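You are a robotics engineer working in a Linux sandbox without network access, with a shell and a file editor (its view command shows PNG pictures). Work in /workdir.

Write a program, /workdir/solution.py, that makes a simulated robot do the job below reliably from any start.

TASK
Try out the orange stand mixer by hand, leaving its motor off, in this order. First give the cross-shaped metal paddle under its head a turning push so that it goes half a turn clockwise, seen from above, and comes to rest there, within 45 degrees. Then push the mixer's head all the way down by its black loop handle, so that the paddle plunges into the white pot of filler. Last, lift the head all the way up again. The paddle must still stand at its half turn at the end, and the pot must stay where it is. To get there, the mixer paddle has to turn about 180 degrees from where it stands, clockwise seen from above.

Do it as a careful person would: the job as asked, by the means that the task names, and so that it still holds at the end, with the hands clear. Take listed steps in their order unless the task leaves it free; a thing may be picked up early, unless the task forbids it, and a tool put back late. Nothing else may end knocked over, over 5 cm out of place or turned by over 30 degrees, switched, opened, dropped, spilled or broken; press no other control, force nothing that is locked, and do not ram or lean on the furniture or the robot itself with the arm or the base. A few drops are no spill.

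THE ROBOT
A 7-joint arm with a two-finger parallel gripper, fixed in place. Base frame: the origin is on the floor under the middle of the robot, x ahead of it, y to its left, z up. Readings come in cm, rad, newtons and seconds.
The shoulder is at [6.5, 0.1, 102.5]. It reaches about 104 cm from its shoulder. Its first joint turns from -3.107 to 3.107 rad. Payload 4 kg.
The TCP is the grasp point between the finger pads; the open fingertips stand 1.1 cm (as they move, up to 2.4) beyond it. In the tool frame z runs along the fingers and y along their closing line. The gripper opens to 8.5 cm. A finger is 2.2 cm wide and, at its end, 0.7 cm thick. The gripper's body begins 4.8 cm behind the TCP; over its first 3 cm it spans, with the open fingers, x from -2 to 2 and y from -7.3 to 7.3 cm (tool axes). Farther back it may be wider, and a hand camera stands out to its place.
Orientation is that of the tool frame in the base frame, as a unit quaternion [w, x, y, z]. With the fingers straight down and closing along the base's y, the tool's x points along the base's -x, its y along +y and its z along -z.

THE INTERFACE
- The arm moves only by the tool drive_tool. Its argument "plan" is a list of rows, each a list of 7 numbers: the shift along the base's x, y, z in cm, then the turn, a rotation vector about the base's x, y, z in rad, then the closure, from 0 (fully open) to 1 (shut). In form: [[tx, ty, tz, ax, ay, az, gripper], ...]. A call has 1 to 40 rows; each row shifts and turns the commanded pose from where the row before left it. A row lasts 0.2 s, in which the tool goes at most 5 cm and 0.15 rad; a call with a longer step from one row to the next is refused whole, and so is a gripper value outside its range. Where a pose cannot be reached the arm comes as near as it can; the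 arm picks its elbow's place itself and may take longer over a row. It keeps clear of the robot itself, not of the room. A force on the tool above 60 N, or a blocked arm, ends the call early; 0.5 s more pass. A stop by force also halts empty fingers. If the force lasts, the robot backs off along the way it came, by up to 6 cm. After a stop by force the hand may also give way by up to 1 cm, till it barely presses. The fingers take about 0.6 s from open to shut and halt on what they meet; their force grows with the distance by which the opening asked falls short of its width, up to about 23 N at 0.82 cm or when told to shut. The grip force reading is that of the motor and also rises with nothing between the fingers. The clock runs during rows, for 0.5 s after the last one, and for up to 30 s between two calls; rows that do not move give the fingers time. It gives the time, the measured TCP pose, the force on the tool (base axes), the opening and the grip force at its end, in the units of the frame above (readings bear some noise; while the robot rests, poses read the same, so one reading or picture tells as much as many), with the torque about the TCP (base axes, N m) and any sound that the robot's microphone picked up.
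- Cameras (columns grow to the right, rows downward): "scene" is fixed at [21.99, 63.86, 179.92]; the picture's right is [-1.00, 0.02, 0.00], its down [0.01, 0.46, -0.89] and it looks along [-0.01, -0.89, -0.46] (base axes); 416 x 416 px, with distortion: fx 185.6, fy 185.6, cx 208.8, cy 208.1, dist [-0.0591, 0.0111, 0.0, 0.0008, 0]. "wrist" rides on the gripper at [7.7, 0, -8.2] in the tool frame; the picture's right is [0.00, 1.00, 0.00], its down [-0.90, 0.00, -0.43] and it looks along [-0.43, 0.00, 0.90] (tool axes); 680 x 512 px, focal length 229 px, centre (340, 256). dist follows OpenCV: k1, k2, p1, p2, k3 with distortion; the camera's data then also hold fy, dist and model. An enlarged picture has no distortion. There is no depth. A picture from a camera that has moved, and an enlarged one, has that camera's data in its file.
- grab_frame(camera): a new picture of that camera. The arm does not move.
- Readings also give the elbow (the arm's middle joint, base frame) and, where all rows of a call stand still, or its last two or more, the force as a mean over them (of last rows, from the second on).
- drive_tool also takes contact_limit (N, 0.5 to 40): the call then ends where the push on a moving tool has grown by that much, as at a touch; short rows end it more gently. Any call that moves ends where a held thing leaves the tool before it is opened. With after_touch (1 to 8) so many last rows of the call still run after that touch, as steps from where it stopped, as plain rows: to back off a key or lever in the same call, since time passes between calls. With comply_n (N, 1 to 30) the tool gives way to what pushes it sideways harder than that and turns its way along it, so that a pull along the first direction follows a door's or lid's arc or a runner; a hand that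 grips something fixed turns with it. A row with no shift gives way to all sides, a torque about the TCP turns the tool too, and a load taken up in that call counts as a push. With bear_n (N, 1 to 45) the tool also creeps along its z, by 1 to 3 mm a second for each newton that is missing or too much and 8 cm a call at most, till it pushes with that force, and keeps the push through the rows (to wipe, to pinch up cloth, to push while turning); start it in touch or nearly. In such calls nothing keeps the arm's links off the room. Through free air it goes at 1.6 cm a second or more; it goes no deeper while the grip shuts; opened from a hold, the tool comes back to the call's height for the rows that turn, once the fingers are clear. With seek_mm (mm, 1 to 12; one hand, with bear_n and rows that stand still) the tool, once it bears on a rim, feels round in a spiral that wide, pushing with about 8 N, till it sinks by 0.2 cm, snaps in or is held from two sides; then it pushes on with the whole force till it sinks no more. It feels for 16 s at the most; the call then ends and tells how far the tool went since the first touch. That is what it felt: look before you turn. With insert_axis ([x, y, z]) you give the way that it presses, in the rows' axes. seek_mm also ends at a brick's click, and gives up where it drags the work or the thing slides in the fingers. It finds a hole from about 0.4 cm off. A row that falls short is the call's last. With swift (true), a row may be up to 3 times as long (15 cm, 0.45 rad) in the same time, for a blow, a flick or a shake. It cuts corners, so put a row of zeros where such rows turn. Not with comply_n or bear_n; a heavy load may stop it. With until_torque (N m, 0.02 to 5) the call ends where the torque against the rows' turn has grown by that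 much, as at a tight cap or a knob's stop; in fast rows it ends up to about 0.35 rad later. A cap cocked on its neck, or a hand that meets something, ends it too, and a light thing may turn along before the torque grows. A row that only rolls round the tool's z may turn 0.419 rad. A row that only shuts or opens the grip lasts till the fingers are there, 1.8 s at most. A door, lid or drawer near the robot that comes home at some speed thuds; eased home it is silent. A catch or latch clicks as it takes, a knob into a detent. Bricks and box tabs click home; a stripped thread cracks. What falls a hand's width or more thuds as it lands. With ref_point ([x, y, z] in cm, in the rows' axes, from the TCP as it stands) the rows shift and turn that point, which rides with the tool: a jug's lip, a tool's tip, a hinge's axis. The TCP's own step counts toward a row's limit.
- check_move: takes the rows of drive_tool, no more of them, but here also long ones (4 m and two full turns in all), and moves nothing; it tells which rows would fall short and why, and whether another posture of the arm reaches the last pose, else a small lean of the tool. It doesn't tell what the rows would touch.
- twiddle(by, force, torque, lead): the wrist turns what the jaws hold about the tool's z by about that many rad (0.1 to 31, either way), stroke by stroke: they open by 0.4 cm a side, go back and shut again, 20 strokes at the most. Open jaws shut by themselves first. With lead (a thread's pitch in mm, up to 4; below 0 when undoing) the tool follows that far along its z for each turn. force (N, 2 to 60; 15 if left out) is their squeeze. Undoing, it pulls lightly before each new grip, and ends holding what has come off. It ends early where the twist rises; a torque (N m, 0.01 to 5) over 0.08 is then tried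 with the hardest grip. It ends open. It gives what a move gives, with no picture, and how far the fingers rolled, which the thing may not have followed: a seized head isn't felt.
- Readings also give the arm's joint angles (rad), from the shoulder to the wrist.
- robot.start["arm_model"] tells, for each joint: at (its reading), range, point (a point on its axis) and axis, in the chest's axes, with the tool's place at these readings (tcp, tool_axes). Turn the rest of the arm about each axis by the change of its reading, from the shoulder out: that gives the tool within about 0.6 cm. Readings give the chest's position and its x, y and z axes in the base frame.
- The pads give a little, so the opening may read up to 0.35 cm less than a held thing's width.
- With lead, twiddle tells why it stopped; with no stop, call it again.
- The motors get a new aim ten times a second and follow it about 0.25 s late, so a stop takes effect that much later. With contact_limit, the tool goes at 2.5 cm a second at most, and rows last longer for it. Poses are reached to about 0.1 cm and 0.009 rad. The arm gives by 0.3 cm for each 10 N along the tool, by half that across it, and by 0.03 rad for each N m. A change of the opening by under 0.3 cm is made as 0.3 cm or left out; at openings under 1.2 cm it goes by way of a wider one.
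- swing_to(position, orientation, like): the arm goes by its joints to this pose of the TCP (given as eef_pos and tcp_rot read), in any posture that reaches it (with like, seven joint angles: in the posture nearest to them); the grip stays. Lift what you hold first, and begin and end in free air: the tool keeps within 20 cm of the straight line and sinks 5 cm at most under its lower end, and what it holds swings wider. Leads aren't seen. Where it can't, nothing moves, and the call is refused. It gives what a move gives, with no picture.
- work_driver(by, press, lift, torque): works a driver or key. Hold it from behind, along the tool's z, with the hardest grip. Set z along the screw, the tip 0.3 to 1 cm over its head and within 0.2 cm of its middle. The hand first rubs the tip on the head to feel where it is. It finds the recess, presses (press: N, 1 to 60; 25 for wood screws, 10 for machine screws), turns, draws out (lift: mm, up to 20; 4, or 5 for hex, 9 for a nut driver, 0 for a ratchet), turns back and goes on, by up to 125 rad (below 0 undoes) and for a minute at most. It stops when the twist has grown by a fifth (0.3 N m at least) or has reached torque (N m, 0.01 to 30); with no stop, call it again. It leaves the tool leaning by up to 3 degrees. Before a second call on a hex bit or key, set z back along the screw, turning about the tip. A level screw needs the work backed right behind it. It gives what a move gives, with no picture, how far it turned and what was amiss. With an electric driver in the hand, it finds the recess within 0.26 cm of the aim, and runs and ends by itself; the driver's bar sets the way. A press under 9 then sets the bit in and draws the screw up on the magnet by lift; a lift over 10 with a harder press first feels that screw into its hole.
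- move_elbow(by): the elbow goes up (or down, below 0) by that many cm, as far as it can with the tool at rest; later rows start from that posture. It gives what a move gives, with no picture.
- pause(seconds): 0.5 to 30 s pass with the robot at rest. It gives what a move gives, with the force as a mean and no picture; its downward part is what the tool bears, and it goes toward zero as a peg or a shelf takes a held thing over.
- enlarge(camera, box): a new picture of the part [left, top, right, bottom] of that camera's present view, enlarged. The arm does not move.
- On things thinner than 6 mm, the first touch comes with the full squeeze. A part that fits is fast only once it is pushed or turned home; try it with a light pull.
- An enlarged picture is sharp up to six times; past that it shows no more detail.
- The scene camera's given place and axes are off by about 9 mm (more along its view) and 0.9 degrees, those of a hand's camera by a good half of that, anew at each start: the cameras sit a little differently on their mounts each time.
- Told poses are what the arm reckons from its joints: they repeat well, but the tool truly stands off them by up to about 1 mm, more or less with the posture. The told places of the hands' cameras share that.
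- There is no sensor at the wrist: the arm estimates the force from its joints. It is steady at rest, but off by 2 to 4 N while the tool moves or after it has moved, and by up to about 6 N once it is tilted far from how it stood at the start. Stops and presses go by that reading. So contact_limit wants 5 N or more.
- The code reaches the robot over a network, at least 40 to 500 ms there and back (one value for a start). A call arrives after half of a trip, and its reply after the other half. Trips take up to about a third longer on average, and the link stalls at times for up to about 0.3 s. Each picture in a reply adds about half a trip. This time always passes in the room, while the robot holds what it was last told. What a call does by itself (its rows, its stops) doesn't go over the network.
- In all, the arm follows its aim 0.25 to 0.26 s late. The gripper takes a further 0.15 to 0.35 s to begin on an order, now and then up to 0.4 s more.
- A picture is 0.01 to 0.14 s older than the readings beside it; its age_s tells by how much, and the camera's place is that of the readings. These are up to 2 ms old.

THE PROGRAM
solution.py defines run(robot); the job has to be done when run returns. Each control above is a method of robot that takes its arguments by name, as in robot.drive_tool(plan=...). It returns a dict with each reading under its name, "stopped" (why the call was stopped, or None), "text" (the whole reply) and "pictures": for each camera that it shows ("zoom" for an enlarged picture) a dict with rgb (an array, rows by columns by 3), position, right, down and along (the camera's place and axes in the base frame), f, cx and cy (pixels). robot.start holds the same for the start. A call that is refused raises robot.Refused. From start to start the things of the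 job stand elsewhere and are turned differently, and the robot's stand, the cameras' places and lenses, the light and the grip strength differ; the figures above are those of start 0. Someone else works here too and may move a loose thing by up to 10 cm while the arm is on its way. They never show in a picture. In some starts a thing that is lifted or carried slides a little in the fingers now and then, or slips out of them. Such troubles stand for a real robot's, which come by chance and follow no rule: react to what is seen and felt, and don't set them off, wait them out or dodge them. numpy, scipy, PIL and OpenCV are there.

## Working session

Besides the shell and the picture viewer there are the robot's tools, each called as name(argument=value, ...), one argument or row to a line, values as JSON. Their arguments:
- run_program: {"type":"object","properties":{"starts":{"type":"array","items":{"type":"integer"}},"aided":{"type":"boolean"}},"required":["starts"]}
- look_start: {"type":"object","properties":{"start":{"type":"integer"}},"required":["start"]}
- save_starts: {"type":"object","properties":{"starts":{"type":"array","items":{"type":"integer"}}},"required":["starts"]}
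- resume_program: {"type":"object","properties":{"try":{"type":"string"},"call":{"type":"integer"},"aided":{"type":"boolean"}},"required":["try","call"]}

Start 0 reads:
t: 0.0
eef_pos: [37.33, -0.37, 112.96]
tcp_rot: [0.0, 0.0, 1.0, -0.001]
force: [0.0, 0.0, 0.0]
torque: [0.0, 0.0, 0.0]
width: 8.5
grip_force: 0.1
joint angles: [1.782, -0.433, 1.251, 1.621, 0.412, 1.658, 2.618]
elbow: [10.61, -16.48, 140.9]
chest position: [-0.02, 0.0, 102.47]
chest axes: [[1.0, 0.0, 0.0], [0.0, 1.0, 0.0], [0.0, 0.0, 1.0]]
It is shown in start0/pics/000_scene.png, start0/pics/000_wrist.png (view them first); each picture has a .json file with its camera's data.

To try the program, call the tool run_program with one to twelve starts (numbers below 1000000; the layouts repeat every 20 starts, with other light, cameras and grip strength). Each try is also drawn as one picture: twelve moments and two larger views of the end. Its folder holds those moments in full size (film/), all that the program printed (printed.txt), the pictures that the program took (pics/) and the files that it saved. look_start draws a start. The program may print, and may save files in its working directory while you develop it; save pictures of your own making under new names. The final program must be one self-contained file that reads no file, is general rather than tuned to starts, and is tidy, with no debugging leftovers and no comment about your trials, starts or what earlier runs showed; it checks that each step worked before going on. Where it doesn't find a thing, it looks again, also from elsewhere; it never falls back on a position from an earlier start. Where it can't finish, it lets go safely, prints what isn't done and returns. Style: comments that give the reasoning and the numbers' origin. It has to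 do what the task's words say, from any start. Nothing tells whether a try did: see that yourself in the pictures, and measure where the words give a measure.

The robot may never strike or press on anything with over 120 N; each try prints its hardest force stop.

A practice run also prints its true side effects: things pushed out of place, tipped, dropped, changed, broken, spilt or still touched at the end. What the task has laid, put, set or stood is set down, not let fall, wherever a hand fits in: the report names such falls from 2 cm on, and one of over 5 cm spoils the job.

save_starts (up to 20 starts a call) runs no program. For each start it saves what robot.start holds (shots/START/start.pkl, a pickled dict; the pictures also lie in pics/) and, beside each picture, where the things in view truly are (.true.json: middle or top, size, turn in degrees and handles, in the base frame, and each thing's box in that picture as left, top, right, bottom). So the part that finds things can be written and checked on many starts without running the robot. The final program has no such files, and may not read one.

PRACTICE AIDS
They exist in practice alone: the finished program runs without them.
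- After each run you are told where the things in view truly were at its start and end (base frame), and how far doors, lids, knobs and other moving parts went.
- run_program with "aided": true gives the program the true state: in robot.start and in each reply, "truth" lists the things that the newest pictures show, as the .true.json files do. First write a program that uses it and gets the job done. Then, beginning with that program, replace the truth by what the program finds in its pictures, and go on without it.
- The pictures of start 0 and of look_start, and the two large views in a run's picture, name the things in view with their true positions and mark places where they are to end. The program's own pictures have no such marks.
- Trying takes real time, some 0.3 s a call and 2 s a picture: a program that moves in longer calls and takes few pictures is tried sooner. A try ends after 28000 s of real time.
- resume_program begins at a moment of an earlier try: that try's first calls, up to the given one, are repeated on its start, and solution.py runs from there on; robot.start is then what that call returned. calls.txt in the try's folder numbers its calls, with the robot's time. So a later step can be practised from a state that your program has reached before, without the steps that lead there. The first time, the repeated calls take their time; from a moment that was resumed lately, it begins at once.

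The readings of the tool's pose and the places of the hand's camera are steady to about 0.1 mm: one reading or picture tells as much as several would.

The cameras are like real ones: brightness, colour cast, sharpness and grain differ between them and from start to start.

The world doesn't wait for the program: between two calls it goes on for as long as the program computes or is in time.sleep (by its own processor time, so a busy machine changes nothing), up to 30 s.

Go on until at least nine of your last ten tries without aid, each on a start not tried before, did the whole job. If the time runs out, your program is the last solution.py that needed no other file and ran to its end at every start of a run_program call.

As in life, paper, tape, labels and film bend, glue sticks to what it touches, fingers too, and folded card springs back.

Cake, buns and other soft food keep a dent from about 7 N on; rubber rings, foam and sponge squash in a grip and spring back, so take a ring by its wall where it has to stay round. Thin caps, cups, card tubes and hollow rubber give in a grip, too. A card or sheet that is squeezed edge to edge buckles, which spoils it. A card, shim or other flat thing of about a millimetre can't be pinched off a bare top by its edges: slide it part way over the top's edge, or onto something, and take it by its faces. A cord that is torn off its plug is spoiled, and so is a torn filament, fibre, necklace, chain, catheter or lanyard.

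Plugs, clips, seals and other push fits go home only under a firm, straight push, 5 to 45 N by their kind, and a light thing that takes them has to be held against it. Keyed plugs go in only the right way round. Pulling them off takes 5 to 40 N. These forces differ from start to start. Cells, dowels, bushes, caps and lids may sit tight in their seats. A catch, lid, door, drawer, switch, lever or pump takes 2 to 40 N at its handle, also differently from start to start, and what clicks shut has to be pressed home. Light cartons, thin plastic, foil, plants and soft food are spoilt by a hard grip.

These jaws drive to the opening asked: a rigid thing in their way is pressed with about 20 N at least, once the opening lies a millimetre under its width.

```bash
cd /workdir; ls -laR . | head -50; cat start0/pics/*.json; nproc; free -g; python3 -c "import cv2, scipy, numpy; print(cv2.__version__, scipy.__version__, numpy.__version__)"
```

```text
.:
total 16
drwxr-xr-x  4 agent agent 4096 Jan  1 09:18 .
drwxr-xr-x 22 root  root  4096 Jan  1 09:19 ..
drwxr-xr-x  2 agent agent 4096 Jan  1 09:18 pics
drwxr-xr-x  3 agent agent 4096 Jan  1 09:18 start0

./pics:
total 8
drwxr-xr-x 2 agent agent 4096 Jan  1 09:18 .
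drwxr-xr-x 4 agent agent 4096 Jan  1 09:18 ..

./start0:
total 12
drwxr-xr-x 3 agent agent 4096 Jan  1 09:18 .
drwxr-xr-x 4 agent agent 4096 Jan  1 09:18 ..
drwxr-xr-x 2 agent agent 4096 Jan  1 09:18 pics

./start0/pics:
total 732
drwxr-xr-x 2 agent agent   4096 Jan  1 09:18 .
drwxr-xr-x 3 agent agent   4096 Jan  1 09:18 ..
-rw-r--r-- 1 agent agent    270 Jan  1  1970 000_scene.json
-rw-r--r-- 1 agent agent 277464 Jan  1  1970 000_scene.png
-rw-r--r-- 1 agent agent    192 Jan  1  1970 000_wrist.json
-rw-r--r-- 1 agent agent 450964 Jan  1  1970 000_wrist.png
{"position": [21.99, 63.86, 179.92], "right": [-0.9999, 0.016, 0.0], "down": [0.0074, 0.4592, -0.8883], "along": [-0.0142, -0.8882, -0.4592], "f": 185.6, "cx": 208.8, "cy": 208.1, "fy": 185.6, "dist": [-0.0591, 0.0111, 0.0, 0.0008, 0], "model": "radial", "age_s": 0.029}{"position": [29.69, -0.38, 121.04], "right": [0.001, 1.0, -0.0009], "down": [0.903, -0.0005, 0.4299], "along": [0.4299, -0.0013, -0.903], "f": 229.1, "cx": 340.0, "cy": 256.0, "age_s": 0.033}2
               total        used        free      shared  buff/cache   available
Mem:               3           0           3           0           0           3
Swap:              0           0           0
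4.12.0 1.16.1 2.3.5
```

View /workdir/start0/pics/000_scene.png

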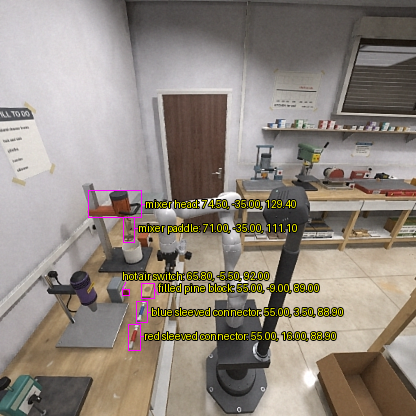

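View /workdir/start0/pics/000_wrist.png

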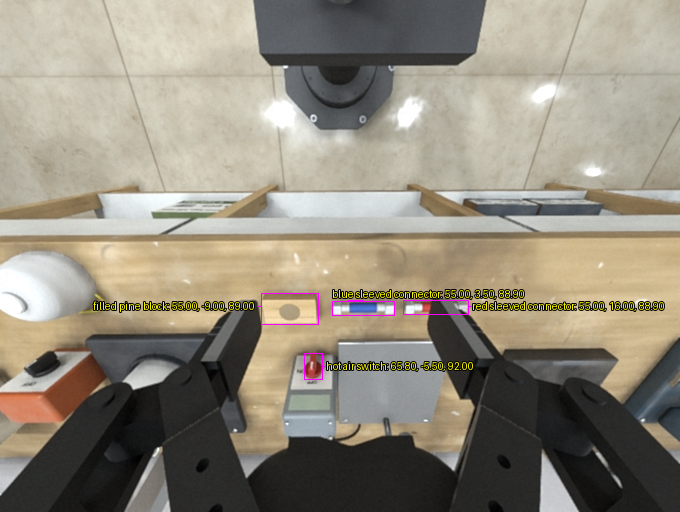

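save_starts(
  starts=[0,1,2,3,4,5,6,7,8,9,10,11,12,13,14,15,16,17,18,19],
)

```text
shots/0: start.pkl, pics/000_scene.true.json, pics/000_wrist.true.json
shots/1: start.pkl, pics/000_scene.true.json, pics/000_wrist.true.json
shots/2: start.pkl, pics/000_scene.true.json, pics/000_wrist.true.json
shots/3: start.pkl, pics/000_scene.true.json, pics/000_wrist.true.json
shots/4: start.pkl, pics/000_scene.true.json, pics/000_wrist.true.json
shots/5: start.pkl, pics/000_scene.true.json, pics/000_wrist.true.json
shots/6: start.pkl, pics/000_scene.true.json, pics/000_wrist.true.json
shots/7: start.pkl, pics/000_scene.true.json, pics/000_wrist.true.json
shots/8: start.pkl, pics/000_scene.true.json, pics/000_wrist.true.json
shots/9: start.pkl, pics/000_scene.true.json, pics/000_wrist.true.json
shots/10: start.pkl, pics/000_scene.true.json, pics/000_wrist.true.json
shots/11: start.pkl, pics/000_scene.true.json, pics/000_wrist.true.json
shots/12: start.pkl, pics/000_scene.true.json, pics/000_wrist.true.json
shots/13: start.pkl, pics/000_scene.true.json, pics/000_wrist.true.json
shots/14: start.pkl, pics/000_scene.true.json, pics/000_wrist.true.json
shots/15: start.pkl, pics/000_scene.true.json, pics/000_wrist.true.json
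shots/16: start.pkl, pics/000_scene.true.json, pics/000_wrist.true.json
shots/17: start.pkl, pics/000_scene.true.json, pics/000_wrist.true.json
shots/18: start.pkl, pics/000_scene.true.json, pics/000_wrist.true.json
shots/19: start.pkl, pics/000_scene.true.json, pics/000_wrist.true.json
```

```bash
cd /workdir; ls shots/0 shots/0/pics; cat shots/0/pics/*.true.json; python3 -c "
import pickle,pprint
d=pickle.load(open('shots/0/start.pkl','rb'))
for k,v in d.items():
    if k=='pictures':
        for c,p in v.items(): print(c,{a:(b if a!='rgb' else b.shape) for a,b in p.items()})
    else: print(k, v)
"
```

```text
shots/0:
pics
start.pkl

shots/0/pics:
000_scene.json
000_scene.png
000_scene.true.json
000_wrist.json
000_wrist.png
000_wrist.true.json
{"time_s": 0.0, "things": [{"name": "mixer paddle", "centre": [71.0, -35.0, 111.1], "moves": "turns", "axis": [0.0, 0.0, -1.0], "pivot": [71.0, -35.0, 118.0], "now": 0.0, "shut_open": [0.0, 360.0], "box": [123, 217, 134, 242]}, {"name": "mixer head", "centre": [74.5, -35.0, 129.4], "handles": [[62.0, -35.0, 128.0]], "moves": "slides", "axis": [0.0, 0.0, -1.0], "now": 0.0, "shut_open": [0.0, 15.0], "box": [88, 190, 141, 217]}, {"name": "blue sleeved connector", "centre": [55.0, 3.5, 88.9], "size": [10.6, 1.8, 1.8], "yaw": -90.0, "tilt": 0, "foot_top_z": [88.0, 89.8], "box": [136, 301, 147, 322]}, {"name": "filled pine block", "centre": [55.0, -9.0, 89.0], "size": [9.0, 5.0, 2.0], "yaw": -90.0, "tilt": 0, "foot_top_z": [88.0, 90.0], "box": [141, 283, 154, 298]}, {"name": "red sleeved connector", "centre": [55.0, 16.0, 88.9], "size": [10.6, 1.8, 1.8], "yaw": -90.0, "tilt": 0, "foot_top_z": [88.0, 89.8], "box": [128, 324, 140, 350]}, {"name": "hot air switch", "centre": [65.8, -5.5, 92.0], "handles": [[65.1, -5.5, 92.0]], "moves":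 "turns", "axis": [1.0, 0.0, 0.0], "pivot": [67.0, -5.5, 92.0], "now": 0.0, "shut_open": [0.0, 90.0], "box": [122, 289, 129, 295]}]}{"time_s": 0.0, "things": [{"name": "mixer paddle", "centre": [71.0, -35.0, 111.1], "moves": "turns", "axis": [0.0, 0.0, -1.0], "pivot": [71.0, -35.0, 118.0], "now": 0.0, "shut_open": [0.0, 360.0]}, {"name": "mixer head", "centre": [74.5, -35.0, 129.4], "handles": [[62.0, -35.0, 128.0]], "moves": "slides", "axis": [0.0, 0.0, -1.0], "now": 0.0, "shut_open": [0.0, 15.0]}, {"name": "blue sleeved connector", "centre": [55.0, 3.5, 88.9], "size": [10.6, 1.8, 1.8], "yaw": -90.0, "tilt": 0, "foot_top_z": [88.0, 89.8], "box": [332, 301, 394, 315]}, {"name": "filled pine block", "centre": [55.0, -9.0, 89.0], "size": [9.0, 5.0, 2.0], "yaw": -90.0, "tilt": 0, "foot_top_z": [88.0, 90.0], "box": [261, 293, 318, 324]}, {"name": "red sleeved connector", "centre": [55.0, 16.0, 88.9], "size": [10.6, 1.8, 1.8], "yaw": -90.0, "tilt": 0, "foot_top_z": [88.0, 89.8], "box": [403, 300, 468, 314]}, {"name": "hot air switch", "centre": [65.8, -5.5, 92.0], "handles": [[65.1, -5.5, 92.0]], "moves": "turns", "axis": [1.0, 0.0, 0.0], "pivot": [67.0, -5.5, 92.0], "now": 0.0, "shut_open": [0.0, 90.0], "box": [304, 353, 322, 379]}]}stopped None
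text t: 0.0
eef_pos: [37.33, -0.37, 112.96]
tcp_rot: [0.0, 0.0, 1.0, -0.001]
force: [0.0, 0.0, 0.0]
torque: [0.0, 0.0, 0.0]
width: 8.5
grip_force: 0.1
joint angles: [1.782, -0.433, 1.251, 1.621, 0.412, 1.658, 2.618]
elbow: [10.61, -16.48, 140.9]
chest position: [-0.02, 0.0, 102.47]
chest axes: [[1.0, 0.0, 0.0], [0.0, 1.0, 0.0], [0.0, 0.0, 1.0]]
t 0.0
eef_pos [37.33, -0.37, 112.96]
tcp_rot [0.0, 0.0, 1.0, -0.001]
force [0.0, 0.0, 0.0]
torque [0.0, 0.0, 0.0]
width 8.5
grip_force 0.1
joint angles [1.782, -0.433, 1.251, 1.621, 0.412, 1.658, 2.618]
elbow [10.61, -16.48, 140.9]
chest position [-0.02, 0.0, 102.47]
chest axes [[1.0, 0.0, 0.0], [0.0, 1.0, 0.0], [0.0, 0.0, 1.0]]
scene {'position': array([ 21.99,  63.86, 179.92]), 'right': array([-0.9999,  0.016 ,  0.    ]), 'down': array([ 0.0074,  0.4592, -0.8883]), 'along': array([-0.0142, -0.8882, -0.4592]), 'f': 185.6, 'cx': 208.8, 'cy': 208.1, 'fy': 185.6, 'dist': array([-0.0591,  0.0111,  0.    ,  0.0008,  0.    ]), 'model': 'radial', 'age_s': 0.029, 'rgb': (416, 416, 3)}
wrist {'position': array([ 29.69,  -0.38, 121.04]), 'right': array([ 1.e-03,  1.e+00, -9.e-04]), 'down': array([ 9.030e-01, -5.000e-04,  4.299e-01]), 'along': array([ 0.4299, -0.0013, -0.903 ]), 'f': 229.1, 'cx': 340.0, 'cy': 256.0, 'age_s': 0.033, 'rgb': (512, 680, 3)}
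arm_model {'at': [1.78268, -0.43284, 1.25158, 1.62089, 0.4119, 1.65771, 2.61834], 'range': [[-3.05433, 3.05433], [-2.19911, 2.19911], [-3.05433, 3.05433], [0.03491, 2.53073], [-3.05433, 3.05433], [-2.04204, 2.04204], [-3.05433, 3.05433]], 'point': [[6.0, 0.0, -12.84], [6.53, 0.11, 0.0], [9.0, -8.38, 19.1], [10.55, -16.51, 38.45], [28.22, -5.63, 40.5], [37.35, -0.34, 41.41], [37.34, -0.34, 24.66]], 'axis': [[0.0, 0.0, 1.0], [-0.9776, -0.2104, 0.0], [-0.0882, 0.4101, -0.9078], [-0.4881, 0.7766, 0.3982], [-0.8628, -0.4982, -0.086], [-0.5, 0.866, -0.0007], [0.0004, 0.001, 1.0]], 'slides': [False, False, False, False, False, False, False], 'tcp': [37.33, -0.36, 10.46], 'tool_axes': [[-1.0, -0.0003, 0.0004], [-0.0003, 1.0, -0.001], [-0.0004, -0.001, -1.0]]}
```

```bash
cd /workdir; python3 -c "
import pickle,json
import numpy as np, cv2
ims=[];ws=[]
for s in range(20):
    d=pickle.load(open(f'shots/{s}/start.pkl','rb'))
    t=json.load(open(f'shots/{s}/pics/000_scene.true.json'))
    p=d['pictures']['scene']
    print(s,d['eef_pos'],d['chest position'],d['joint angles'],p['position'],p['along'],p['f'], d['pictures']['wrist']['f'])
    for th in t['things']:
        if 'mixer' in th['name']: print('    ',th)
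    print('    ',[ (th['name'],th['centre']) for th in t['things'] if 'mixer' not in th['name']])
    ims.append(p['rgb']);ws.append(d['pictures']['wrist']['rgb'])
for k in range(2):
    M=np.vstack([np.hstack(ims[k*10+r*5:k*10+r*5+5]) for r in range(2)])
    cv2.imwrite(f'pics/scenes{k}.png',M[:,:,::-1])
"
```

```text
0 [37.33, -0.37, 112.96] [-0.02, 0.0, 102.47] [1.782, -0.433, 1.251, 1.621, 0.412, 1.658, 2.618] [ 21.99  63.86 179.92] [-0.0142 -0.8882 -0.4592] 185.6 229.1
     {'name': 'mixer paddle', 'centre': [71.0, -35.0, 111.1], 'moves': 'turns', 'axis': [0.0, 0.0, -1.0], 'pivot': [71.0, -35.0, 118.0], 'now': 0.0, 'shut_open': [0.0, 360.0], 'box': [123, 217, 134, 242]}
     {'name': 'mixer head', 'centre': [74.5, -35.0, 129.4], 'handles': [[62.0, -35.0, 128.0]], 'moves': 'slides', 'axis': [0.0, 0.0, -1.0], 'now': 0.0, 'shut_open': [0.0, 15.0], 'box': [88, 190, 141, 217]}
     [('blue sleeved connector', [55.0, 3.5, 88.9]), ('filled pine block', [55.0, -9.0, 89.0]), ('red sleeved connector', [55.0, 16.0, 88.9]), ('hot air switch', [65.8, -5.5, 92.0])]
1 [37.28, 1.48, 112.96] [0.0, -0.0, 102.48] [-2.056, -0.693, -1.061, 1.573, -0.627, 1.883, -2.25] [ 22.1   64.11 179.58] [ 0.0765 -0.6943 -0.7156] 186.5 229.1
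     {'name': 'mixer paddle', 'centre': [71.0, -30.0, 111.1], 'moves': 'turns', 'axis': [0.0, 0.0, -1.0], 'pivot': [71.0, -30.0, 118.0], 'now': 0.0, 'shut_open': [0.0, 360.0], 'box': [144, 156, 155, 181]}
     {'name': 'mixer head', 'centre': [74.5, -30.0, 129.4], 'handles': [[62.0, -30.0, 128.0]], 'moves': 'slides', 'axis': [0.0, 0.0, -1.0], 'now': 0.0, 'shut_open': [0.0, 15.0], 'box': [108, 126, 161, 157]}
     [('filled pine block', [55.0, -4.0, 89.0]), ('blue sleeved connector', [55.0, 8.5, 88.9]), ('hot air switch', [65.8, -0.5, 92.0]), ('red sleeved connector', [55.0, 21.0, 88.9]), ('dust mask', [50.0, -29.1, 91.2])]
2 [37.35, -2.14, 112.91] [0.01, -0.01, 102.49] [1.782, -0.497, 1.216, 1.62, 0.468, 1.693, 2.594] [ 22.47  64.3  179.54] [ 0.3683 -0.5525 -0.7478] 191.8 229.1
     {'name': 'mixer paddle', 'centre': [71.0, -40.0, 111.1], 'moves': 'turns', 'axis': [0.0, 0.0, -1.0], 'pivot': [71.0, -40.0, 118.0], 'now': 0.0, 'shut_open': [0.0, 360.0], 'box': [229, 131, 238, 156]}
     {'name': 'mixer head', 'centre': [74.5, -40.0, 129.4], 'handles': [[62.0, -40.0, 128.0]], 'moves': 'slides', 'axis': [0.0, 0.0, -1.0], 'now': 0.0, 'shut_open': [0.0, 15.0], 'box': [208, 102, 256, 132]}
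     [('blue sleeved connector', [55.0, -1.5, 88.9]), ('filled pine block', [55.0, -14.0, 89.0]), ('red sleeved connector', [55.0, 11.0, 88.9]), ('hot air switch', [65.8, -10.5, 92.0])]
3 [37.31, -1.42, 112.89] [0.0, -0.01, 102.48] [1.813, -0.506, 1.21, 1.621, 0.475, 1.7, 2.559] [ 22.61  49.28 179.64] [ 0.4762 -0.5658 -0.6732] 211.8 229.1
     {'name': 'mixer paddle', 'centre': [66.0, -35.0, 111.1], 'moves': 'turns', 'axis': [0.0, 0.0, -1.0], 'pivot': [66.0, -35.0, 118.0], 'now': 0.0, 'shut_open': [0.0, 360.0], 'box': [242, 169, 253, 197]}
     {'name': 'mixer head', 'centre': [69.5, -35.0, 129.4], 'handles': [[57.0, -35.0, 128.0]], 'moves': 'slides', 'axis': [0.0, 0.0, -1.0], 'now': 0.0, 'shut_open': [0.0, 15.0], 'box': [218, 134, 276, 172]}
     [('blue sleeved connector', [50.0, 3.5, 88.9]), ('filled pine block', [50.0, -9.0, 89.0]), ('hot air switch', [60.8, -5.5, 92.0]), ('red sleeved connector', [50.0, 16.0, 88.9]), ('dust mask', [45.0, -38.0, 91.2])]
4 [37.36, -2.09, 112.88] [-0.01, 0.02, 102.49] [1.784, -0.496, 1.218, 1.62, 0.468, 1.691, 2.59] [ 40.15  63.94 179.8 ] [ 0.1175 -0.8241 -0.5541] 206.6 229.1
     {'name': 'mixer paddle', 'centre': [71.0, -40.0, 111.1], 'moves': 'turns', 'axis': [0.0, 0.0, -1.0], 'pivot': [71.0, -40.0, 118.0], 'now': 0.0, 'shut_open': [0.0, 360.0], 'box': [181, 192, 190, 218]}
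     {'name': 'mixer head', 'centre': [74.5, -40.0, 129.4], 'handles': [[62.0, -40.0, 128.0]], 'moves': 'slides', 'axis': [0.0, 0.0, -1.0], 'now': 0.0, 'shut_open': [0.0, 15.0], 'box': [149, 164, 201, 192]}
     [('blue sleeved connector', [55.0, -1.5, 88.9]), ('filled pine block', [55.0, -14.0, 89.0]), ('red sleeved connector', [55.0, 11.0, 88.9]), ('hot air switch', [65.8, -10.5, 92.0])]
5 [37.14, 2.5, 112.89] [0.0, -0.01, 102.46] [1.909, -0.476, 1.225, 1.623, 0.449, 1.681, 2.471] [  5.61  49.32 179.6 ] [ 0.4762 -0.5262 -0.7045] 208.4 229.1
     {'name': 'mixer paddle', 'centre': [76.0, -30.0, 111.1], 'moves': 'turns', 'axis': [0.0, 0.0, -1.0], 'pivot': [76.0, -30.0, 118.0], 'now': 0.0, 'shut_open': [0.0, 360.0], 'box': [207, 146, 217, 172]}
     {'name': 'mixer head', 'centre': [79.5, -30.0, 129.4], 'handles': [[67.0, -30.0, 128.0]], 'moves': 'slides', 'axis': [0.0, 0.0, -1.0], 'now': 0.0, 'shut_open': [0.0, 15.0], 'box': [184, 115, 232, 147]}
     [('blue sleeved connector', [60.0, 8.5, 88.9]), ('filled pine block', [60.0, -4.0, 89.0]), ('red sleeved connector', [60.0, 21.0, 88.9]), ('hot air switch', [70.8, -0.5, 92.0])]
6 [37.39, -0.39, 112.94] [-0.0, -0.0, 102.48] [1.782, -0.433, 1.251, 1.621, 0.412, 1.656, 2.618] [  5.97 -49.5  179.85] [ 0.7621  0.3911 -0.5161] 211.1 229.1
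     {'name': 'mixer paddle', 'centre': [71.0, -35.0, 111.1], 'moves': 'turns', 'axis': [0.0, 0.0, -1.0], 'pivot': [71.0, -35.0, 118.0], 'now': 0.0, 'shut_open': [0.0, 360.0], 'box': [238, 250, 253, 281]}
     {'name': 'mixer head', 'centre': [74.5, -35.0, 129.4], 'handles': [[62.0, -35.0, 128.0]], 'moves': 'slides', 'axis': [0.0, 0.0, -1.0], 'now': 0.0, 'shut_open': [0.0, 15.0], 'box': [225, 207, 271, 258]}
     [('blue sleeved connector', [55.0, 3.5, 88.9]), ('filled pine block', [55.0, -9.0, 89.0]), ('red sleeved connector', [55.0, 16.0, 88.9]), ('hot air switch', [65.8, -5.5, 92.0]), ('dust mask', [50.0, -32.6, 91.2])]
7 [37.16, 2.44, 112.89] [0.01, -0.01, 102.48] [1.908, -0.478, 1.223, 1.623, 0.449, 1.681, 2.47] [  5.72  49.59 179.53] [ 0.5649 -0.323  -0.7593] 188.2 229.1
     {'name': 'mixer paddle', 'centre': [76.0, -30.0, 111.1], 'moves': 'turns', 'axis': [0.0, 0.0, -1.0], 'pivot': [76.0, -30.0, 118.0], 'now': 0.0, 'shut_open': [0.0, 360.0], 'box': [256, 142, 266, 168]}
     {'name': 'mixer head', 'centre': [79.5, -30.0, 129.4], 'handles': [[67.0, -30.0, 128.0]], 'moves': 'slides', 'axis': [0.0, 0.0, -1.0], 'now': 0.0, 'shut_open': [0.0, 15.0], 'box': [242, 112, 287, 145]}
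     [('blue sleeved connector', [60.0, 8.5, 88.9]), ('filled pine block', [60.0, -4.0, 89.0]), ('red sleeved connector', [60.0, 21.0, 88.9]), ('hot air switch', [70.8, -0.5, 92.0]), ('dust mask', [55.0, -27.4, 91.2])]
8 [37.24, -3.32, 112.94] [-0.01, 0.01, 102.47] [-0.068, -0.002, 0.042, 1.593, 0.0, 1.55, -3.032] [ 40.07  49.16 179.54] [ 0.0519 -0.6506 -0.7576] 201.3 229.1
     {'name': 'mixer paddle', 'centre': [66.0, -40.0, 111.1], 'moves': 'turns', 'axis': [0.0, 0.0, -1.0], 'pivot': [66.0, -40.0, 118.0], 'now': 0.0, 'shut_open': [0.0, 360.0], 'box': [172, 147, 184, 175]}
     {'name': 'mixer head', 'centre': [69.5, -40.0, 129.4], 'handles': [[57.0, -40.0, 128.0]], 'moves': 'slides', 'axis': [0.0, 0.0, -1.0], 'now': 0.0, 'shut_open': [0.0, 15.0], 'box': [133, 111, 194, 148]}
     [('blue sleeved connector', [50.0, -1.5, 88.9]), ('filled pine block', [50.0, -14.0, 89.0]), ('red sleeved connector', [50.0, 11.0, 88.9]), ('hot air switch', [60.8, -10.5, 92.0])]
9 [37.22, -3.29, 112.94] [-0.0, -0.02, 102.47] [-0.068, -0.003, 0.042, 1.595, 0.0, 1.55, -3.033] [ 40.54  64.01 179.89] [ 0.4174 -0.7765 -0.4721] 225.6 229.1
     {'name': 'mixer paddle', 'centre': [66.0, -40.0, 111.1], 'moves': 'turns', 'axis': [0.0, 0.0, -1.0], 'pivot': [66.0, -40.0, 118.0], 'now': 0.0, 'shut_open': [0.0, 360.0], 'box': [253, 211, 265, 240]}
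     {'name': 'mixer head', 'centre': [69.5, -40.0, 129.4], 'handles': [[57.0, -40.0, 128.0]], 'moves': 'slides', 'axis': [0.0, 0.0, -1.0], 'now': 0.0, 'shut_open': [0.0, 15.0], 'box': [226, 180, 285, 212]}
     [('blue sleeved connector', [50.0, -1.5, 88.9]), ('filled pine block', [50.0, -14.0, 89.0]), ('red sleeved connector', [50.0, 11.0, 88.9]), ('hot air switch', [60.8, -10.5, 92.0])]
10 [37.26, 1.67, 112.94] [0.01, 0.02, 102.49] [1.904, -0.503, 1.21, 1.621, 0.469, 1.696, 2.47] [ 40.45 -49.24 179.58] [ 0.3524  0.5955 -0.722 ] 209.2 229.1
     {'name': 'mixer paddle', 'centre': [71.0, -30.0, 111.1], 'moves': 'turns', 'axis': [0.0, 0.0, -1.0], 'pivot': [71.0, -30.0, 118.0], 'now': 0.0, 'shut_open': [0.0, 360.0], 'box': [242, 266, 260, 290]}
     {'name': 'mixer head', 'centre': [74.5, -30.0, 129.4], 'handles': [[62.0, -30.0, 128.0]], 'moves': 'slides', 'axis': [0.0, 0.0, -1.0], 'now': 0.0, 'shut_open': [0.0, 15.0], 'box': [224, 213, 316, 284]}
     [('filled pine block', [55.0, -4.0, 89.0]), ('blue sleeved connector', [55.0, 8.5, 88.9]), ('hot air switch', [65.8, -0.5, 92.0]), ('red sleeved connector', [55.0, 21.0, 88.9]), ('dust mask', [54.5, -24.0, 91.2])]
11 [37.19, 2.49, 112.97] [0.0, -0.01, 102.47] [1.909, -0.476, 1.223, 1.621, 0.449, 1.682, 2.47] [  5.22  48.98 179.76] [ 0.1755 -0.7992 -0.5749] 182.3 229.1
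     {'name': 'mixer paddle', 'centre': [76.0, -30.0, 111.1], 'moves': 'turns', 'axis': [0.0, 0.0, -1.0], 'pivot': [76.0, -30.0, 118.0], 'now': 0.0, 'shut_open': [0.0, 360.0], 'box': [119, 198, 131, 222]}
     {'name': 'mixer head', 'centre': [79.5, -30.0, 129.4], 'handles': [[67.0, -30.0, 128.0]], 'moves': 'slides', 'axis': [0.0, 0.0, -1.0], 'now': 0.0, 'shut_open': [0.0, 15.0], 'box': [85, 169, 137, 199]}
     [('blue sleeved connector', [60.0, 8.5, 88.9]), ('filled pine block', [60.0, -4.0, 89.0]), ('red sleeved connector', [60.0, 21.0, 88.9]), ('hot air switch', [70.8, -0.5, 92.0])]
12 [37.32, -0.31, 112.97] [0.0, -0.01, 102.47] [1.784, -0.433, 1.253, 1.62, 0.408, 1.658, 2.618] [ 39.77  64.04 179.68] [-0.183  -0.7485 -0.6374] 184.7 229.1
     {'name': 'mixer paddle', 'centre': [71.0, -35.0, 111.1], 'moves': 'turns', 'axis': [0.0, 0.0, -1.0], 'pivot': [71.0, -35.0, 118.0], 'now': 0.0, 'shut_open': [0.0, 360.0], 'box': [112, 186, 126, 212]}
     {'name': 'mixer head', 'centre': [74.5, -35.0, 129.4], 'handles': [[62.0, -35.0, 128.0]], 'moves': 'slides', 'axis': [0.0, 0.0, -1.0], 'now': 0.0, 'shut_open': [0.0, 15.0], 'box': [70, 157, 129, 191]}
     [('blue sleeved connector', [55.0, 3.5, 88.9]), ('filled pine block', [55.0, -9.0, 89.0]), ('red sleeved connector', [55.0, 16.0, 88.9]), ('hot air switch', [65.8, -5.5, 92.0])]
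13 [37.34, -1.15, 112.92] [0.01, -0.02, 102.47] [1.806, -0.489, 1.22, 1.62, 0.461, 1.688, 2.573] [  5.53  64.07 179.8 ] [ 0.409  -0.7283 -0.5498] 194.0 229.1
     {'name': 'mixer paddle', 'centre': [76.0, -40.0, 111.1], 'moves': 'turns', 'axis': [0.0, 0.0, -1.0], 'pivot': [76.0, -40.0, 118.0], 'now': 0.0, 'shut_open': [0.0, 360.0], 'box': [193, 177, 201, 200]}
     {'name': 'mixer head', 'centre': [79.5, -40.0, 129.4], 'handles': [[67.0, -40.0, 128.0]], 'moves': 'slides', 'axis': [0.0, 0.0, -1.0], 'now': 0.0, 'shut_open': [0.0, 15.0], 'box': [170, 153, 211, 178]}
     [('blue sleeved connector', [60.0, -1.5, 88.9]), ('red sleeved connector', [60.0, 11.0, 88.9]), ('filled pine block', [60.0, -14.0, 89.0]), ('hot air switch', [70.8, -10.5, 92.0])]
14 [37.37, -0.33, 112.92] [-0.0, -0.01, 102.47] [-1.99, -0.518, -1.216, 1.569, -0.492, 1.744, -2.412] [  5.41 -64.57 179.37] [ 0.3178  0.3404 -0.885 ] 175.4 229.1
     {'name': 'mixer paddle', 'centre': [71.0, -35.0, 111.1], 'moves': 'turns', 'axis': [0.0, 0.0, -1.0], 'pivot': [71.0, -35.0, 118.0], 'now': 0.0, 'shut_open': [0.0, 360.0], 'box': [253, 141, 269, 168]}
     {'name': 'mixer head', 'centre': [74.5, -35.0, 129.4], 'handles': [[62.0, -35.0, 128.0]], 'moves': 'slides', 'axis': [0.0, 0.0, -1.0], 'now': 0.0, 'shut_open': [0.0, 15.0], 'box': [247, 100, 302, 149]}
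     [('blue sleeved connector', [55.0, 3.5, 88.9]), ('filled pine block', [55.0, -9.0, 89.0]), ('red sleeved connector', [55.0, 16.0, 88.9]), ('hot air switch', [65.8, -5.5, 92.0])]
15 [37.33, 0.63, 112.93] [-0.02, 0.02, 102.5] [1.742, -0.356, 1.29, 1.621, 0.34, 1.62, 2.69] [  5.29  64.1  179.65] [ 0.2267 -0.7105 -0.6662] 229.3 229.1
     {'name': 'mixer paddle', 'centre': [76.0, -35.0, 111.1], 'moves': 'turns', 'axis': [0.0, 0.0, -1.0], 'pivot': [76.0, -35.0, 118.0], 'now': 0.0, 'shut_open': [0.0, 360.0], 'box': [139, 144, 150, 173]}
     {'name': 'mixer head', 'centre': [79.5, -35.0, 129.4], 'handles': [[67.0, -35.0, 128.0]], 'moves': 'slides', 'axis': [0.0, 0.0, -1.0], 'now': 0.0, 'shut_open': [0.0, 15.0], 'box': [104, 112, 159, 144]}
     [('blue sleeved connector', [60.0, 3.5, 88.9]), ('filled pine block', [60.0, -9.0, 89.0]), ('red sleeved connector', [60.0, 16.0, 88.9]), ('hot air switch', [70.8, -5.5, 92.0])]
16 [37.41, -0.33, 112.93] [0.0, 0.0, 102.47] [-1.99, -0.518, -1.216, 1.569, -0.492, 1.744, -2.412] [ 22.7  -64.33 179.66] [ 0.5444  0.522  -0.6566] 228.4 229.1
     {'name': 'mixer paddle', 'centre': [71.0, -35.0, 111.1], 'moves': 'turns', 'axis': [0.0, 0.0, -1.0], 'pivot': [71.0, -35.0, 118.0], 'now': 0.0, 'shut_open': [0.0, 360.0], 'box': [237, 233, 253, 264]}
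     {'name': 'mixer head', 'centre': [74.5, -35.0, 129.4], 'handles': [[62.0, -35.0, 128.0]], 'moves': 'slides', 'axis': [0.0, 0.0, -1.0], 'now': 0.0, 'shut_open': [0.0, 15.0], 'box': [218, 182, 290, 244]}
     [('blue sleeved connector', [55.0, 3.5, 88.9]), ('filled pine block', [55.0, -9.0, 89.0]), ('red sleeved connector', [55.0, 16.0, 88.9]), ('dust mask', [50.0, -24.5, 91.2]), ('hot air switch', [65.8, -5.5, 92.0])]
17 [37.34, -1.44, 112.94] [-0.01, -0.01, 102.49] [1.812, -0.506, 1.21, 1.62, 0.475, 1.7, 2.557] [ 22.52 -49.53 179.43] [ 0.4096  0.3685 -0.8345] 187.5 229.1
     {'name': 'mixer paddle', 'centre': [66.0, -35.0, 111.1], 'moves': 'turns', 'axis': [0.0, 0.0, -1.0], 'pivot': [66.0, -35.0, 118.0], 'now': 0.0, 'shut_open': [0.0, 360.0], 'box': [239, 205, 253, 228]}
     {'name': 'mixer head', 'centre': [69.5, -35.0, 129.4], 'handles': [[57.0, -35.0, 128.0]], 'moves': 'slides', 'axis': [0.0, 0.0, -1.0], 'now': 0.0, 'shut_open': [0.0, 15.0], 'box': [227, 160, 290, 219]}
     [('blue sleeved connector', [50.0, 3.5, 88.9]), ('filled pine block', [50.0, -9.0, 89.0]), ('hot air switch', [60.8, -5.5, 92.0]), ('red sleeved connector', [50.0, 16.0, 88.9]), ('dust mask', [45.0, -36.4, 91.2])]
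18 [37.32, 0.62, 112.93] [0.02, 0.0, 102.48] [1.742, -0.354, 1.29, 1.621, 0.34, 1.62, 2.69] [  5.31  64.25 179.51] [ 0.2427 -0.583  -0.7754] 170.0 229.1
     {'name': 'mixer paddle', 'centre': [76.0, -35.0, 111.1], 'moves': 'turns', 'axis': [0.0, 0.0, -1.0], 'pivot': [76.0, -35.0, 118.0], 'now': 0.0, 'shut_open': [0.0, 360.0], 'box': [171, 131, 179, 154]}
     {'name': 'mixer head', 'centre': [79.5, -35.0, 129.4], 'handles': [[67.0, -35.0, 128.0]], 'moves': 'slides', 'axis': [0.0, 0.0, -1.0], 'now': 0.0, 'shut_open': [0.0, 15.0], 'box': [144, 106, 186, 133]}
     [('blue sleeved connector', [60.0, 3.5, 88.9]), ('filled pine block', [60.0, -9.0, 89.0]), ('red sleeved connector', [60.0, 16.0, 88.9]), ('dust mask', [55.0, -23.9, 91.2]), ('hot air switch', [70.8, -5.5, 92.0])]
19 [37.29, -1.32, 112.89] [-0.02, 0.01, 102.48] [1.813, -0.508, 1.21, 1.621, 0.475, 1.698, 2.557] [ 22.23 -64.33 179.44] [ 0.1804  0.5298 -0.8287] 172.0 229.1
     {'name': 'mixer paddle', 'centre': [66.0, -35.0, 111.1], 'moves': 'turns', 'axis': [0.0, 0.0, -1.0], 'pivot': [66.0, -35.0, 118.0], 'now': 0.0, 'shut_open': [0.0, 360.0], 'box': [265, 205, 282, 226]}
     {'name': 'mixer head', 'centre': [69.5, -35.0, 129.4], 'handles': [[57.0, -35.0, 128.0]], 'moves': 'slides', 'axis': [0.0, 0.0, -1.0], 'now': 0.0, 'shut_open': [0.0, 15.0], 'box': [259, 166, 331, 213]}
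     [('blue sleeved connector', [50.0, 3.5, 88.9]), ('filled pine block', [50.0, -9.0, 89.0]), ('hot air switch', [60.8, -5.5, 92.0]), ('red sleeved connector', [50.0, 16.0, 88.9]), ('dust mask', [45.0, -35.1, 91.2])]
```

View /workdir/pics/scenes0.png

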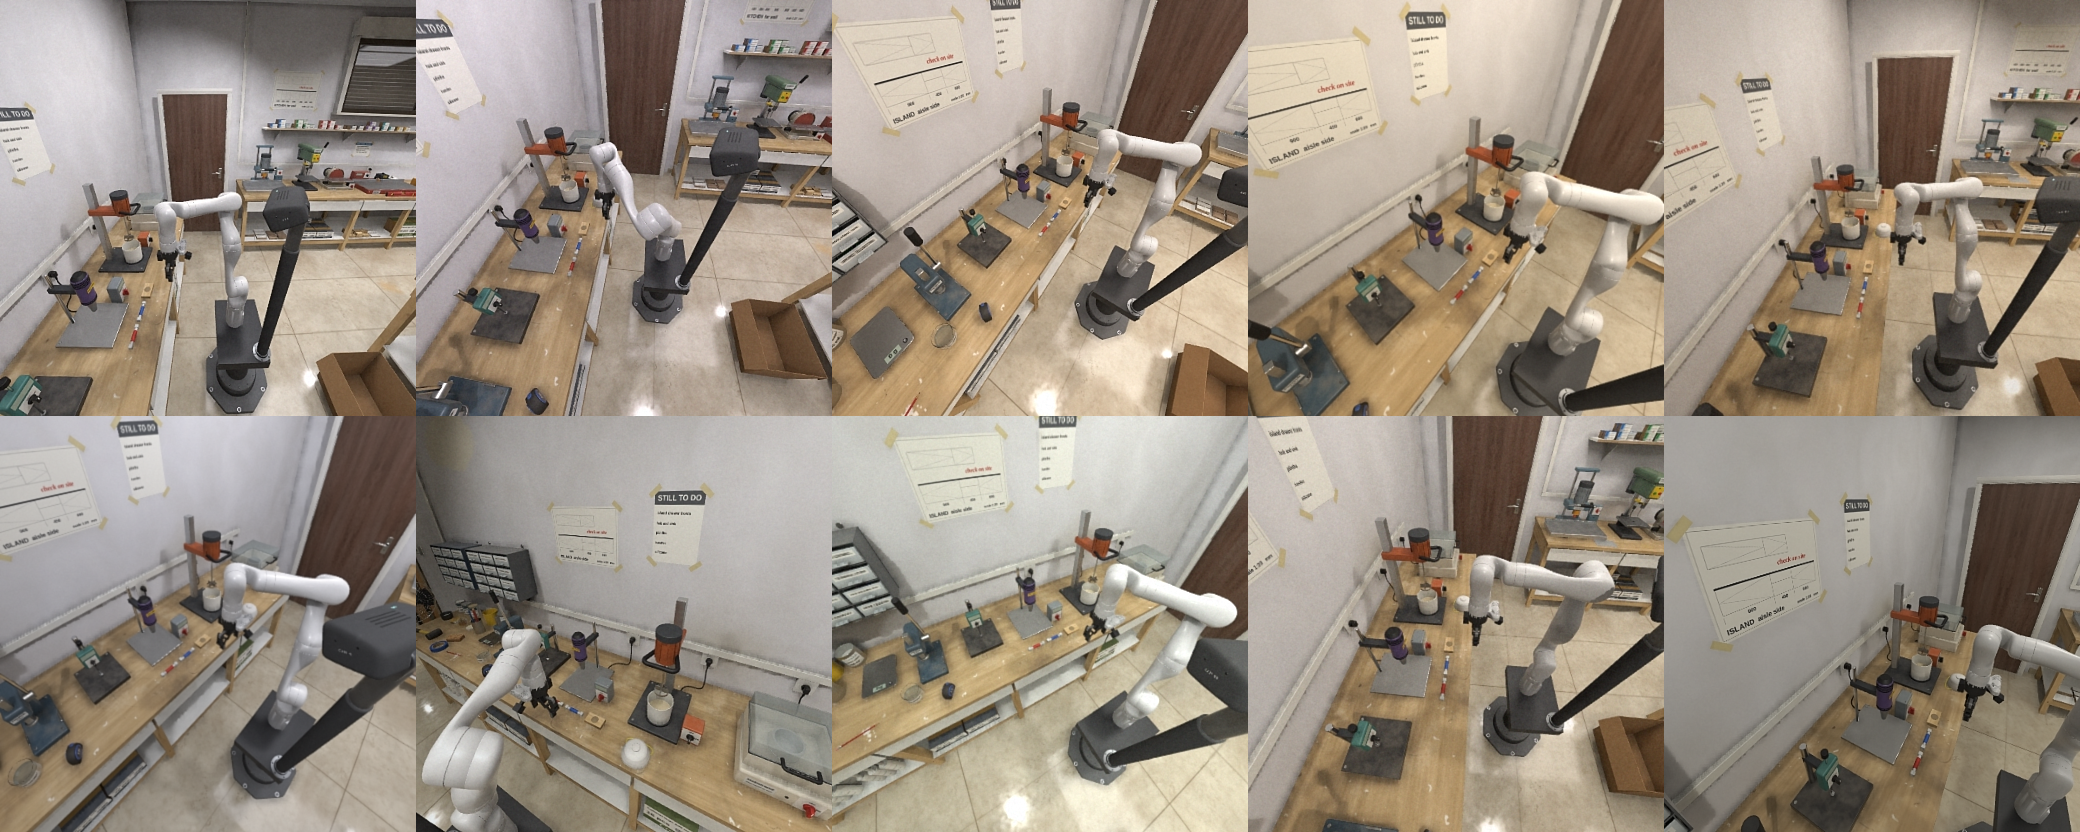

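View /workdir/pics/scenes1.png

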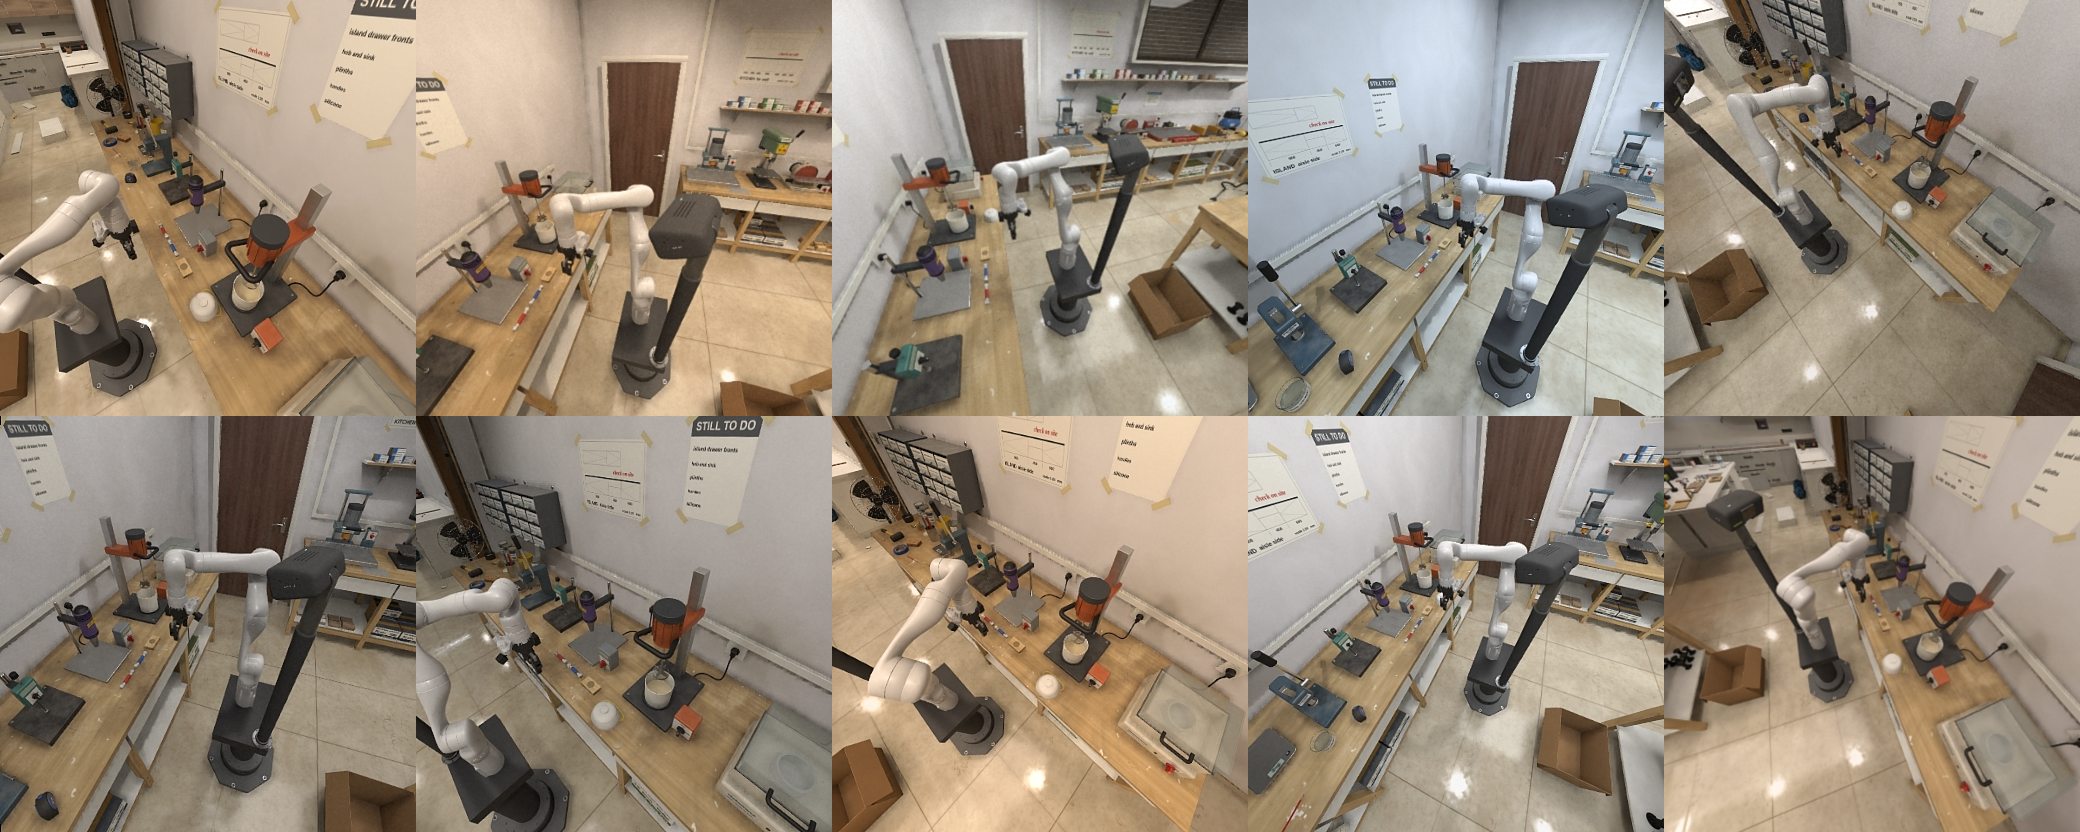

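```bash
cd /workdir; mkdir -p dev; cat > dev/common.py <<'EOF'
import numpy as np, cv2, pickle
from scipy.spatial.transform import Rotation as Rot

def quat_to_R(q):
    return Rot.from_quat([q[1],q[2],q[3],q[0]]).as_matrix()
def R_to_quat(R):
    x,y,z,w=Rot.from_matrix(R).as_quat(); return [float(w),float(x),float(y),float(z)]
def frame(z, x):
    z=np.array(z,float); z/=np.linalg.norm(z)
    x=np.array(x,float); x-=z*(x@z); x/=np.linalg.norm(x)
    return np.column_stack([x,np.cross(z,x),z])
class Arm:
    def __init__(s,robot):
        s.r=robot; s.last=robot.start; s.grip=0.0
    @property
    def p(s): return np.array(s.last['eef_pos'],float)
    @property
    def R(s): return quat_to_R(s.last['tcp_rot'])
    def rows(s,p,R=None,step=3.0,turn=0.12):
        R=s.R if R is None else R
        d=np.array(p,float)-s.p; rv=Rot.from_matrix(R@s.R.T).as_rotvec()
        n=int(max(1,np.ceil(np.linalg.norm(d)/step),np.ceil(np.linalg.norm(rv)/turn)))
        return [[*map(float,d/n),*map(float,rv/n),s.grip] for _ in range(n)]
    def drive(s,rows,**k):
        for i in range(0,len(rows),40):
            s.last=s.r.drive_tool(plan=rows[i:i+40],**k)
            if s.last['stopped']: print('STOP',s.last['stopped']); break
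        return s.last
    def go(s,p,R=None,step=3.0,turn=0.12,**k):
        return s.drive(s.rows(p,R,step,turn),**k)
    def show(s,tag=''):
        l=s.last; print(tag,l['t'],l['eef_pos'],l['tcp_rot'],'F',l['force'],'T',l['torque'],'w',l['width'],l['grip_force'],'q',l['joint angles'],'el',l['elbow'],l['stopped'])
EOF
cat > dev/e1.py <<'EOF'
def run(robot):
    a=Arm(robot)
    print(robot.start.keys())
    tr={t['name']:t for t in robot.start['truth']}
    c=np.array(tr['mixer paddle']['centre'])
    out=[]
    R=frame([1,0,0],[0,0,-1])
    p=np.array([c[0]-28,c[1],116])
    print(robot.check_move(plan=a.rows(p,R))['text'])
    a.go(p,R); a.show(); print(a.last['text']); print(a.last['pictures'].keys())
    out.append(a.last)
    r=robot.grab_frame(camera='wrist'); print(r['text']); out.append(r)
    r=robot.enlarge(camera='wrist',box=[240,200,440,400]); print(r['text']); out.append(r)
    r=robot.grab_frame(camera='scene'); out.append(r)
    for ang in (40,-30):
        d=np.array([np.cos(np.radians(-ang)),np.sin(np.radians(-ang)),0])
        R=frame(d,[0,0,-1]); p=c-24*d; p[2]=116
        a.go(p,R); a.show(); out.append(a.last)
        out.append(robot.grab_frame(camera='wrist'))
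    pickle.dump(out,open('out.pkl','wb'))
EOF
cat dev/common.py dev/e1.py > solution.py
```

```text
(no output)
```

run_program(
  starts=[0],
  aided=true,
)

```text
start 0: the program ran to its end; ended at 10 s after 9 calls; force stops 0; side effects: none; picture: runs/002_start0/film.png
truly, at the start (base frame, cm): mixer paddle middle [71.0, -35.0, 111.1], turned to 0.0 degrees (shut 0.0, open 360.0); mixer head middle [74.5, -35.0, 129.4], slid to 0.0 (shut 0.0, open 15.0); blue sleeved connector middle [55.0, 3.5, 88.9], turned -90.0 degrees; filled pine block middle [55.0, -9.0, 89.0], turned -90.0 degrees; red sleeved connector middle [55.0, 16.0, 88.9], turned -90.0 degrees; hot air switch middle [65.8, -5.5, 92.0], turned to 0.0 degrees (shut 0.0, open 90.0)
truly, at the end (base frame, cm): mixer paddle middle [71.0, -35.0, 111.1], turned to 0.0 degrees (shut 0.0, open 360.0); mixer head middle [74.5, -35.0, 129.4], slid to 0.0 (shut 0.0, open 15.0); dust mask middle [50.0, -47.4, 91.2], turned -90.0 degrees; mixing pot middle [71.0, -35.0, 95.5], turned 0.0 degrees; filled pine block middle [55.0, -9.0, 89.0], turned -90.0 degrees; hot air switch middle [65.8, -5.5, 92.0], turned to 0.0 degrees (shut 0.0, open 90.0)
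truly, parts that move: mixer paddle turns from 0 (shut) to 360 (open) degrees: 0 at the start, 0 to 0 on the way, 0 at the end; mixer head slides from 0 (shut) to 150 (open) mm: 0 at the start, 0 to 0 on the way, 0 at the end; hot air switch turns from 0 (shut) to 90 (open) degrees: 0 at the start, 0 to 0 on the way, 0 at the end; mixer switch turns from 0 (shut) to 90 (open) degrees: 0 at the start, 0 to 0 on the way, 0 at the end
dict_keys(['stopped', 'text', 't', 'eef_pos', 'tcp_rot', 'force', 'torque', 'width', 'grip_force', 'joint angles', 'elbow', 'chest position', 'chest axes', 'truth', 'pictures', 'arm_model'])
every row is in reach
 3.5 [43.11, -34.92, 116.01] [0.707, 0.0, 0.707, 0.0] F [-3.5, -0.8, 0.9] T [0.05, -0.13, 0.21] w 8.5 0.1 q [1.133, -1.766, 0.84, 2.112, 1.513, 0.731, 3.011] el [-10.79, -37.8, 94.81] None
t: 3.5
eef_pos: [43.11, -34.92, 116.01]
tcp_rot: [0.707, 0.0, 0.707, 0.0]
force: [-3.5, -0.8, 0.9]
torque: [0.05, -0.13, 0.21]
width: 8.5
grip_force: 0.1
joint angles: [1.133, -1.766, 0.84, 2.112, 1.513, 0.731, 3.011]
elbow: [-10.79, -37.8, 94.81]
joints allow a turn about the tool's z of: [6.283, 0.0]
chest position: [-0.02, 0.0, 102.47]
chest axes: [[1.0, 0.0, 0.0], [0.0, 1.0, 0.0], [0.0, 0.0, 1.0]]
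dict_keys([])
taken
2.56 times; it has an f, cx and cy of its own
 7.2 [48.31, -26.62, 116.02] [0.694, 0.133, 0.694, -0.133] F [-4.4, -1.3, 2.7] T [0.21, -0.01, 0.58] w 8.5 0.0 q [2.115, -1.806, 0.211, 2.532, 2.471, 2.047, 2.545] el [27.71, -34.69, 92.81] None
 9.9 [49.21, -36.04, 116.05] [0.707, -0.014, 0.707, 0.014] F [-3.4, -1.4, 1.2] T [0.23, -0.05, 0.19] w 8.5 0.0 q [1.356, -1.826, 0.757, 1.99, 1.607, 0.845, 3.063] el [-2.0, -40.0, 92.28] None
```

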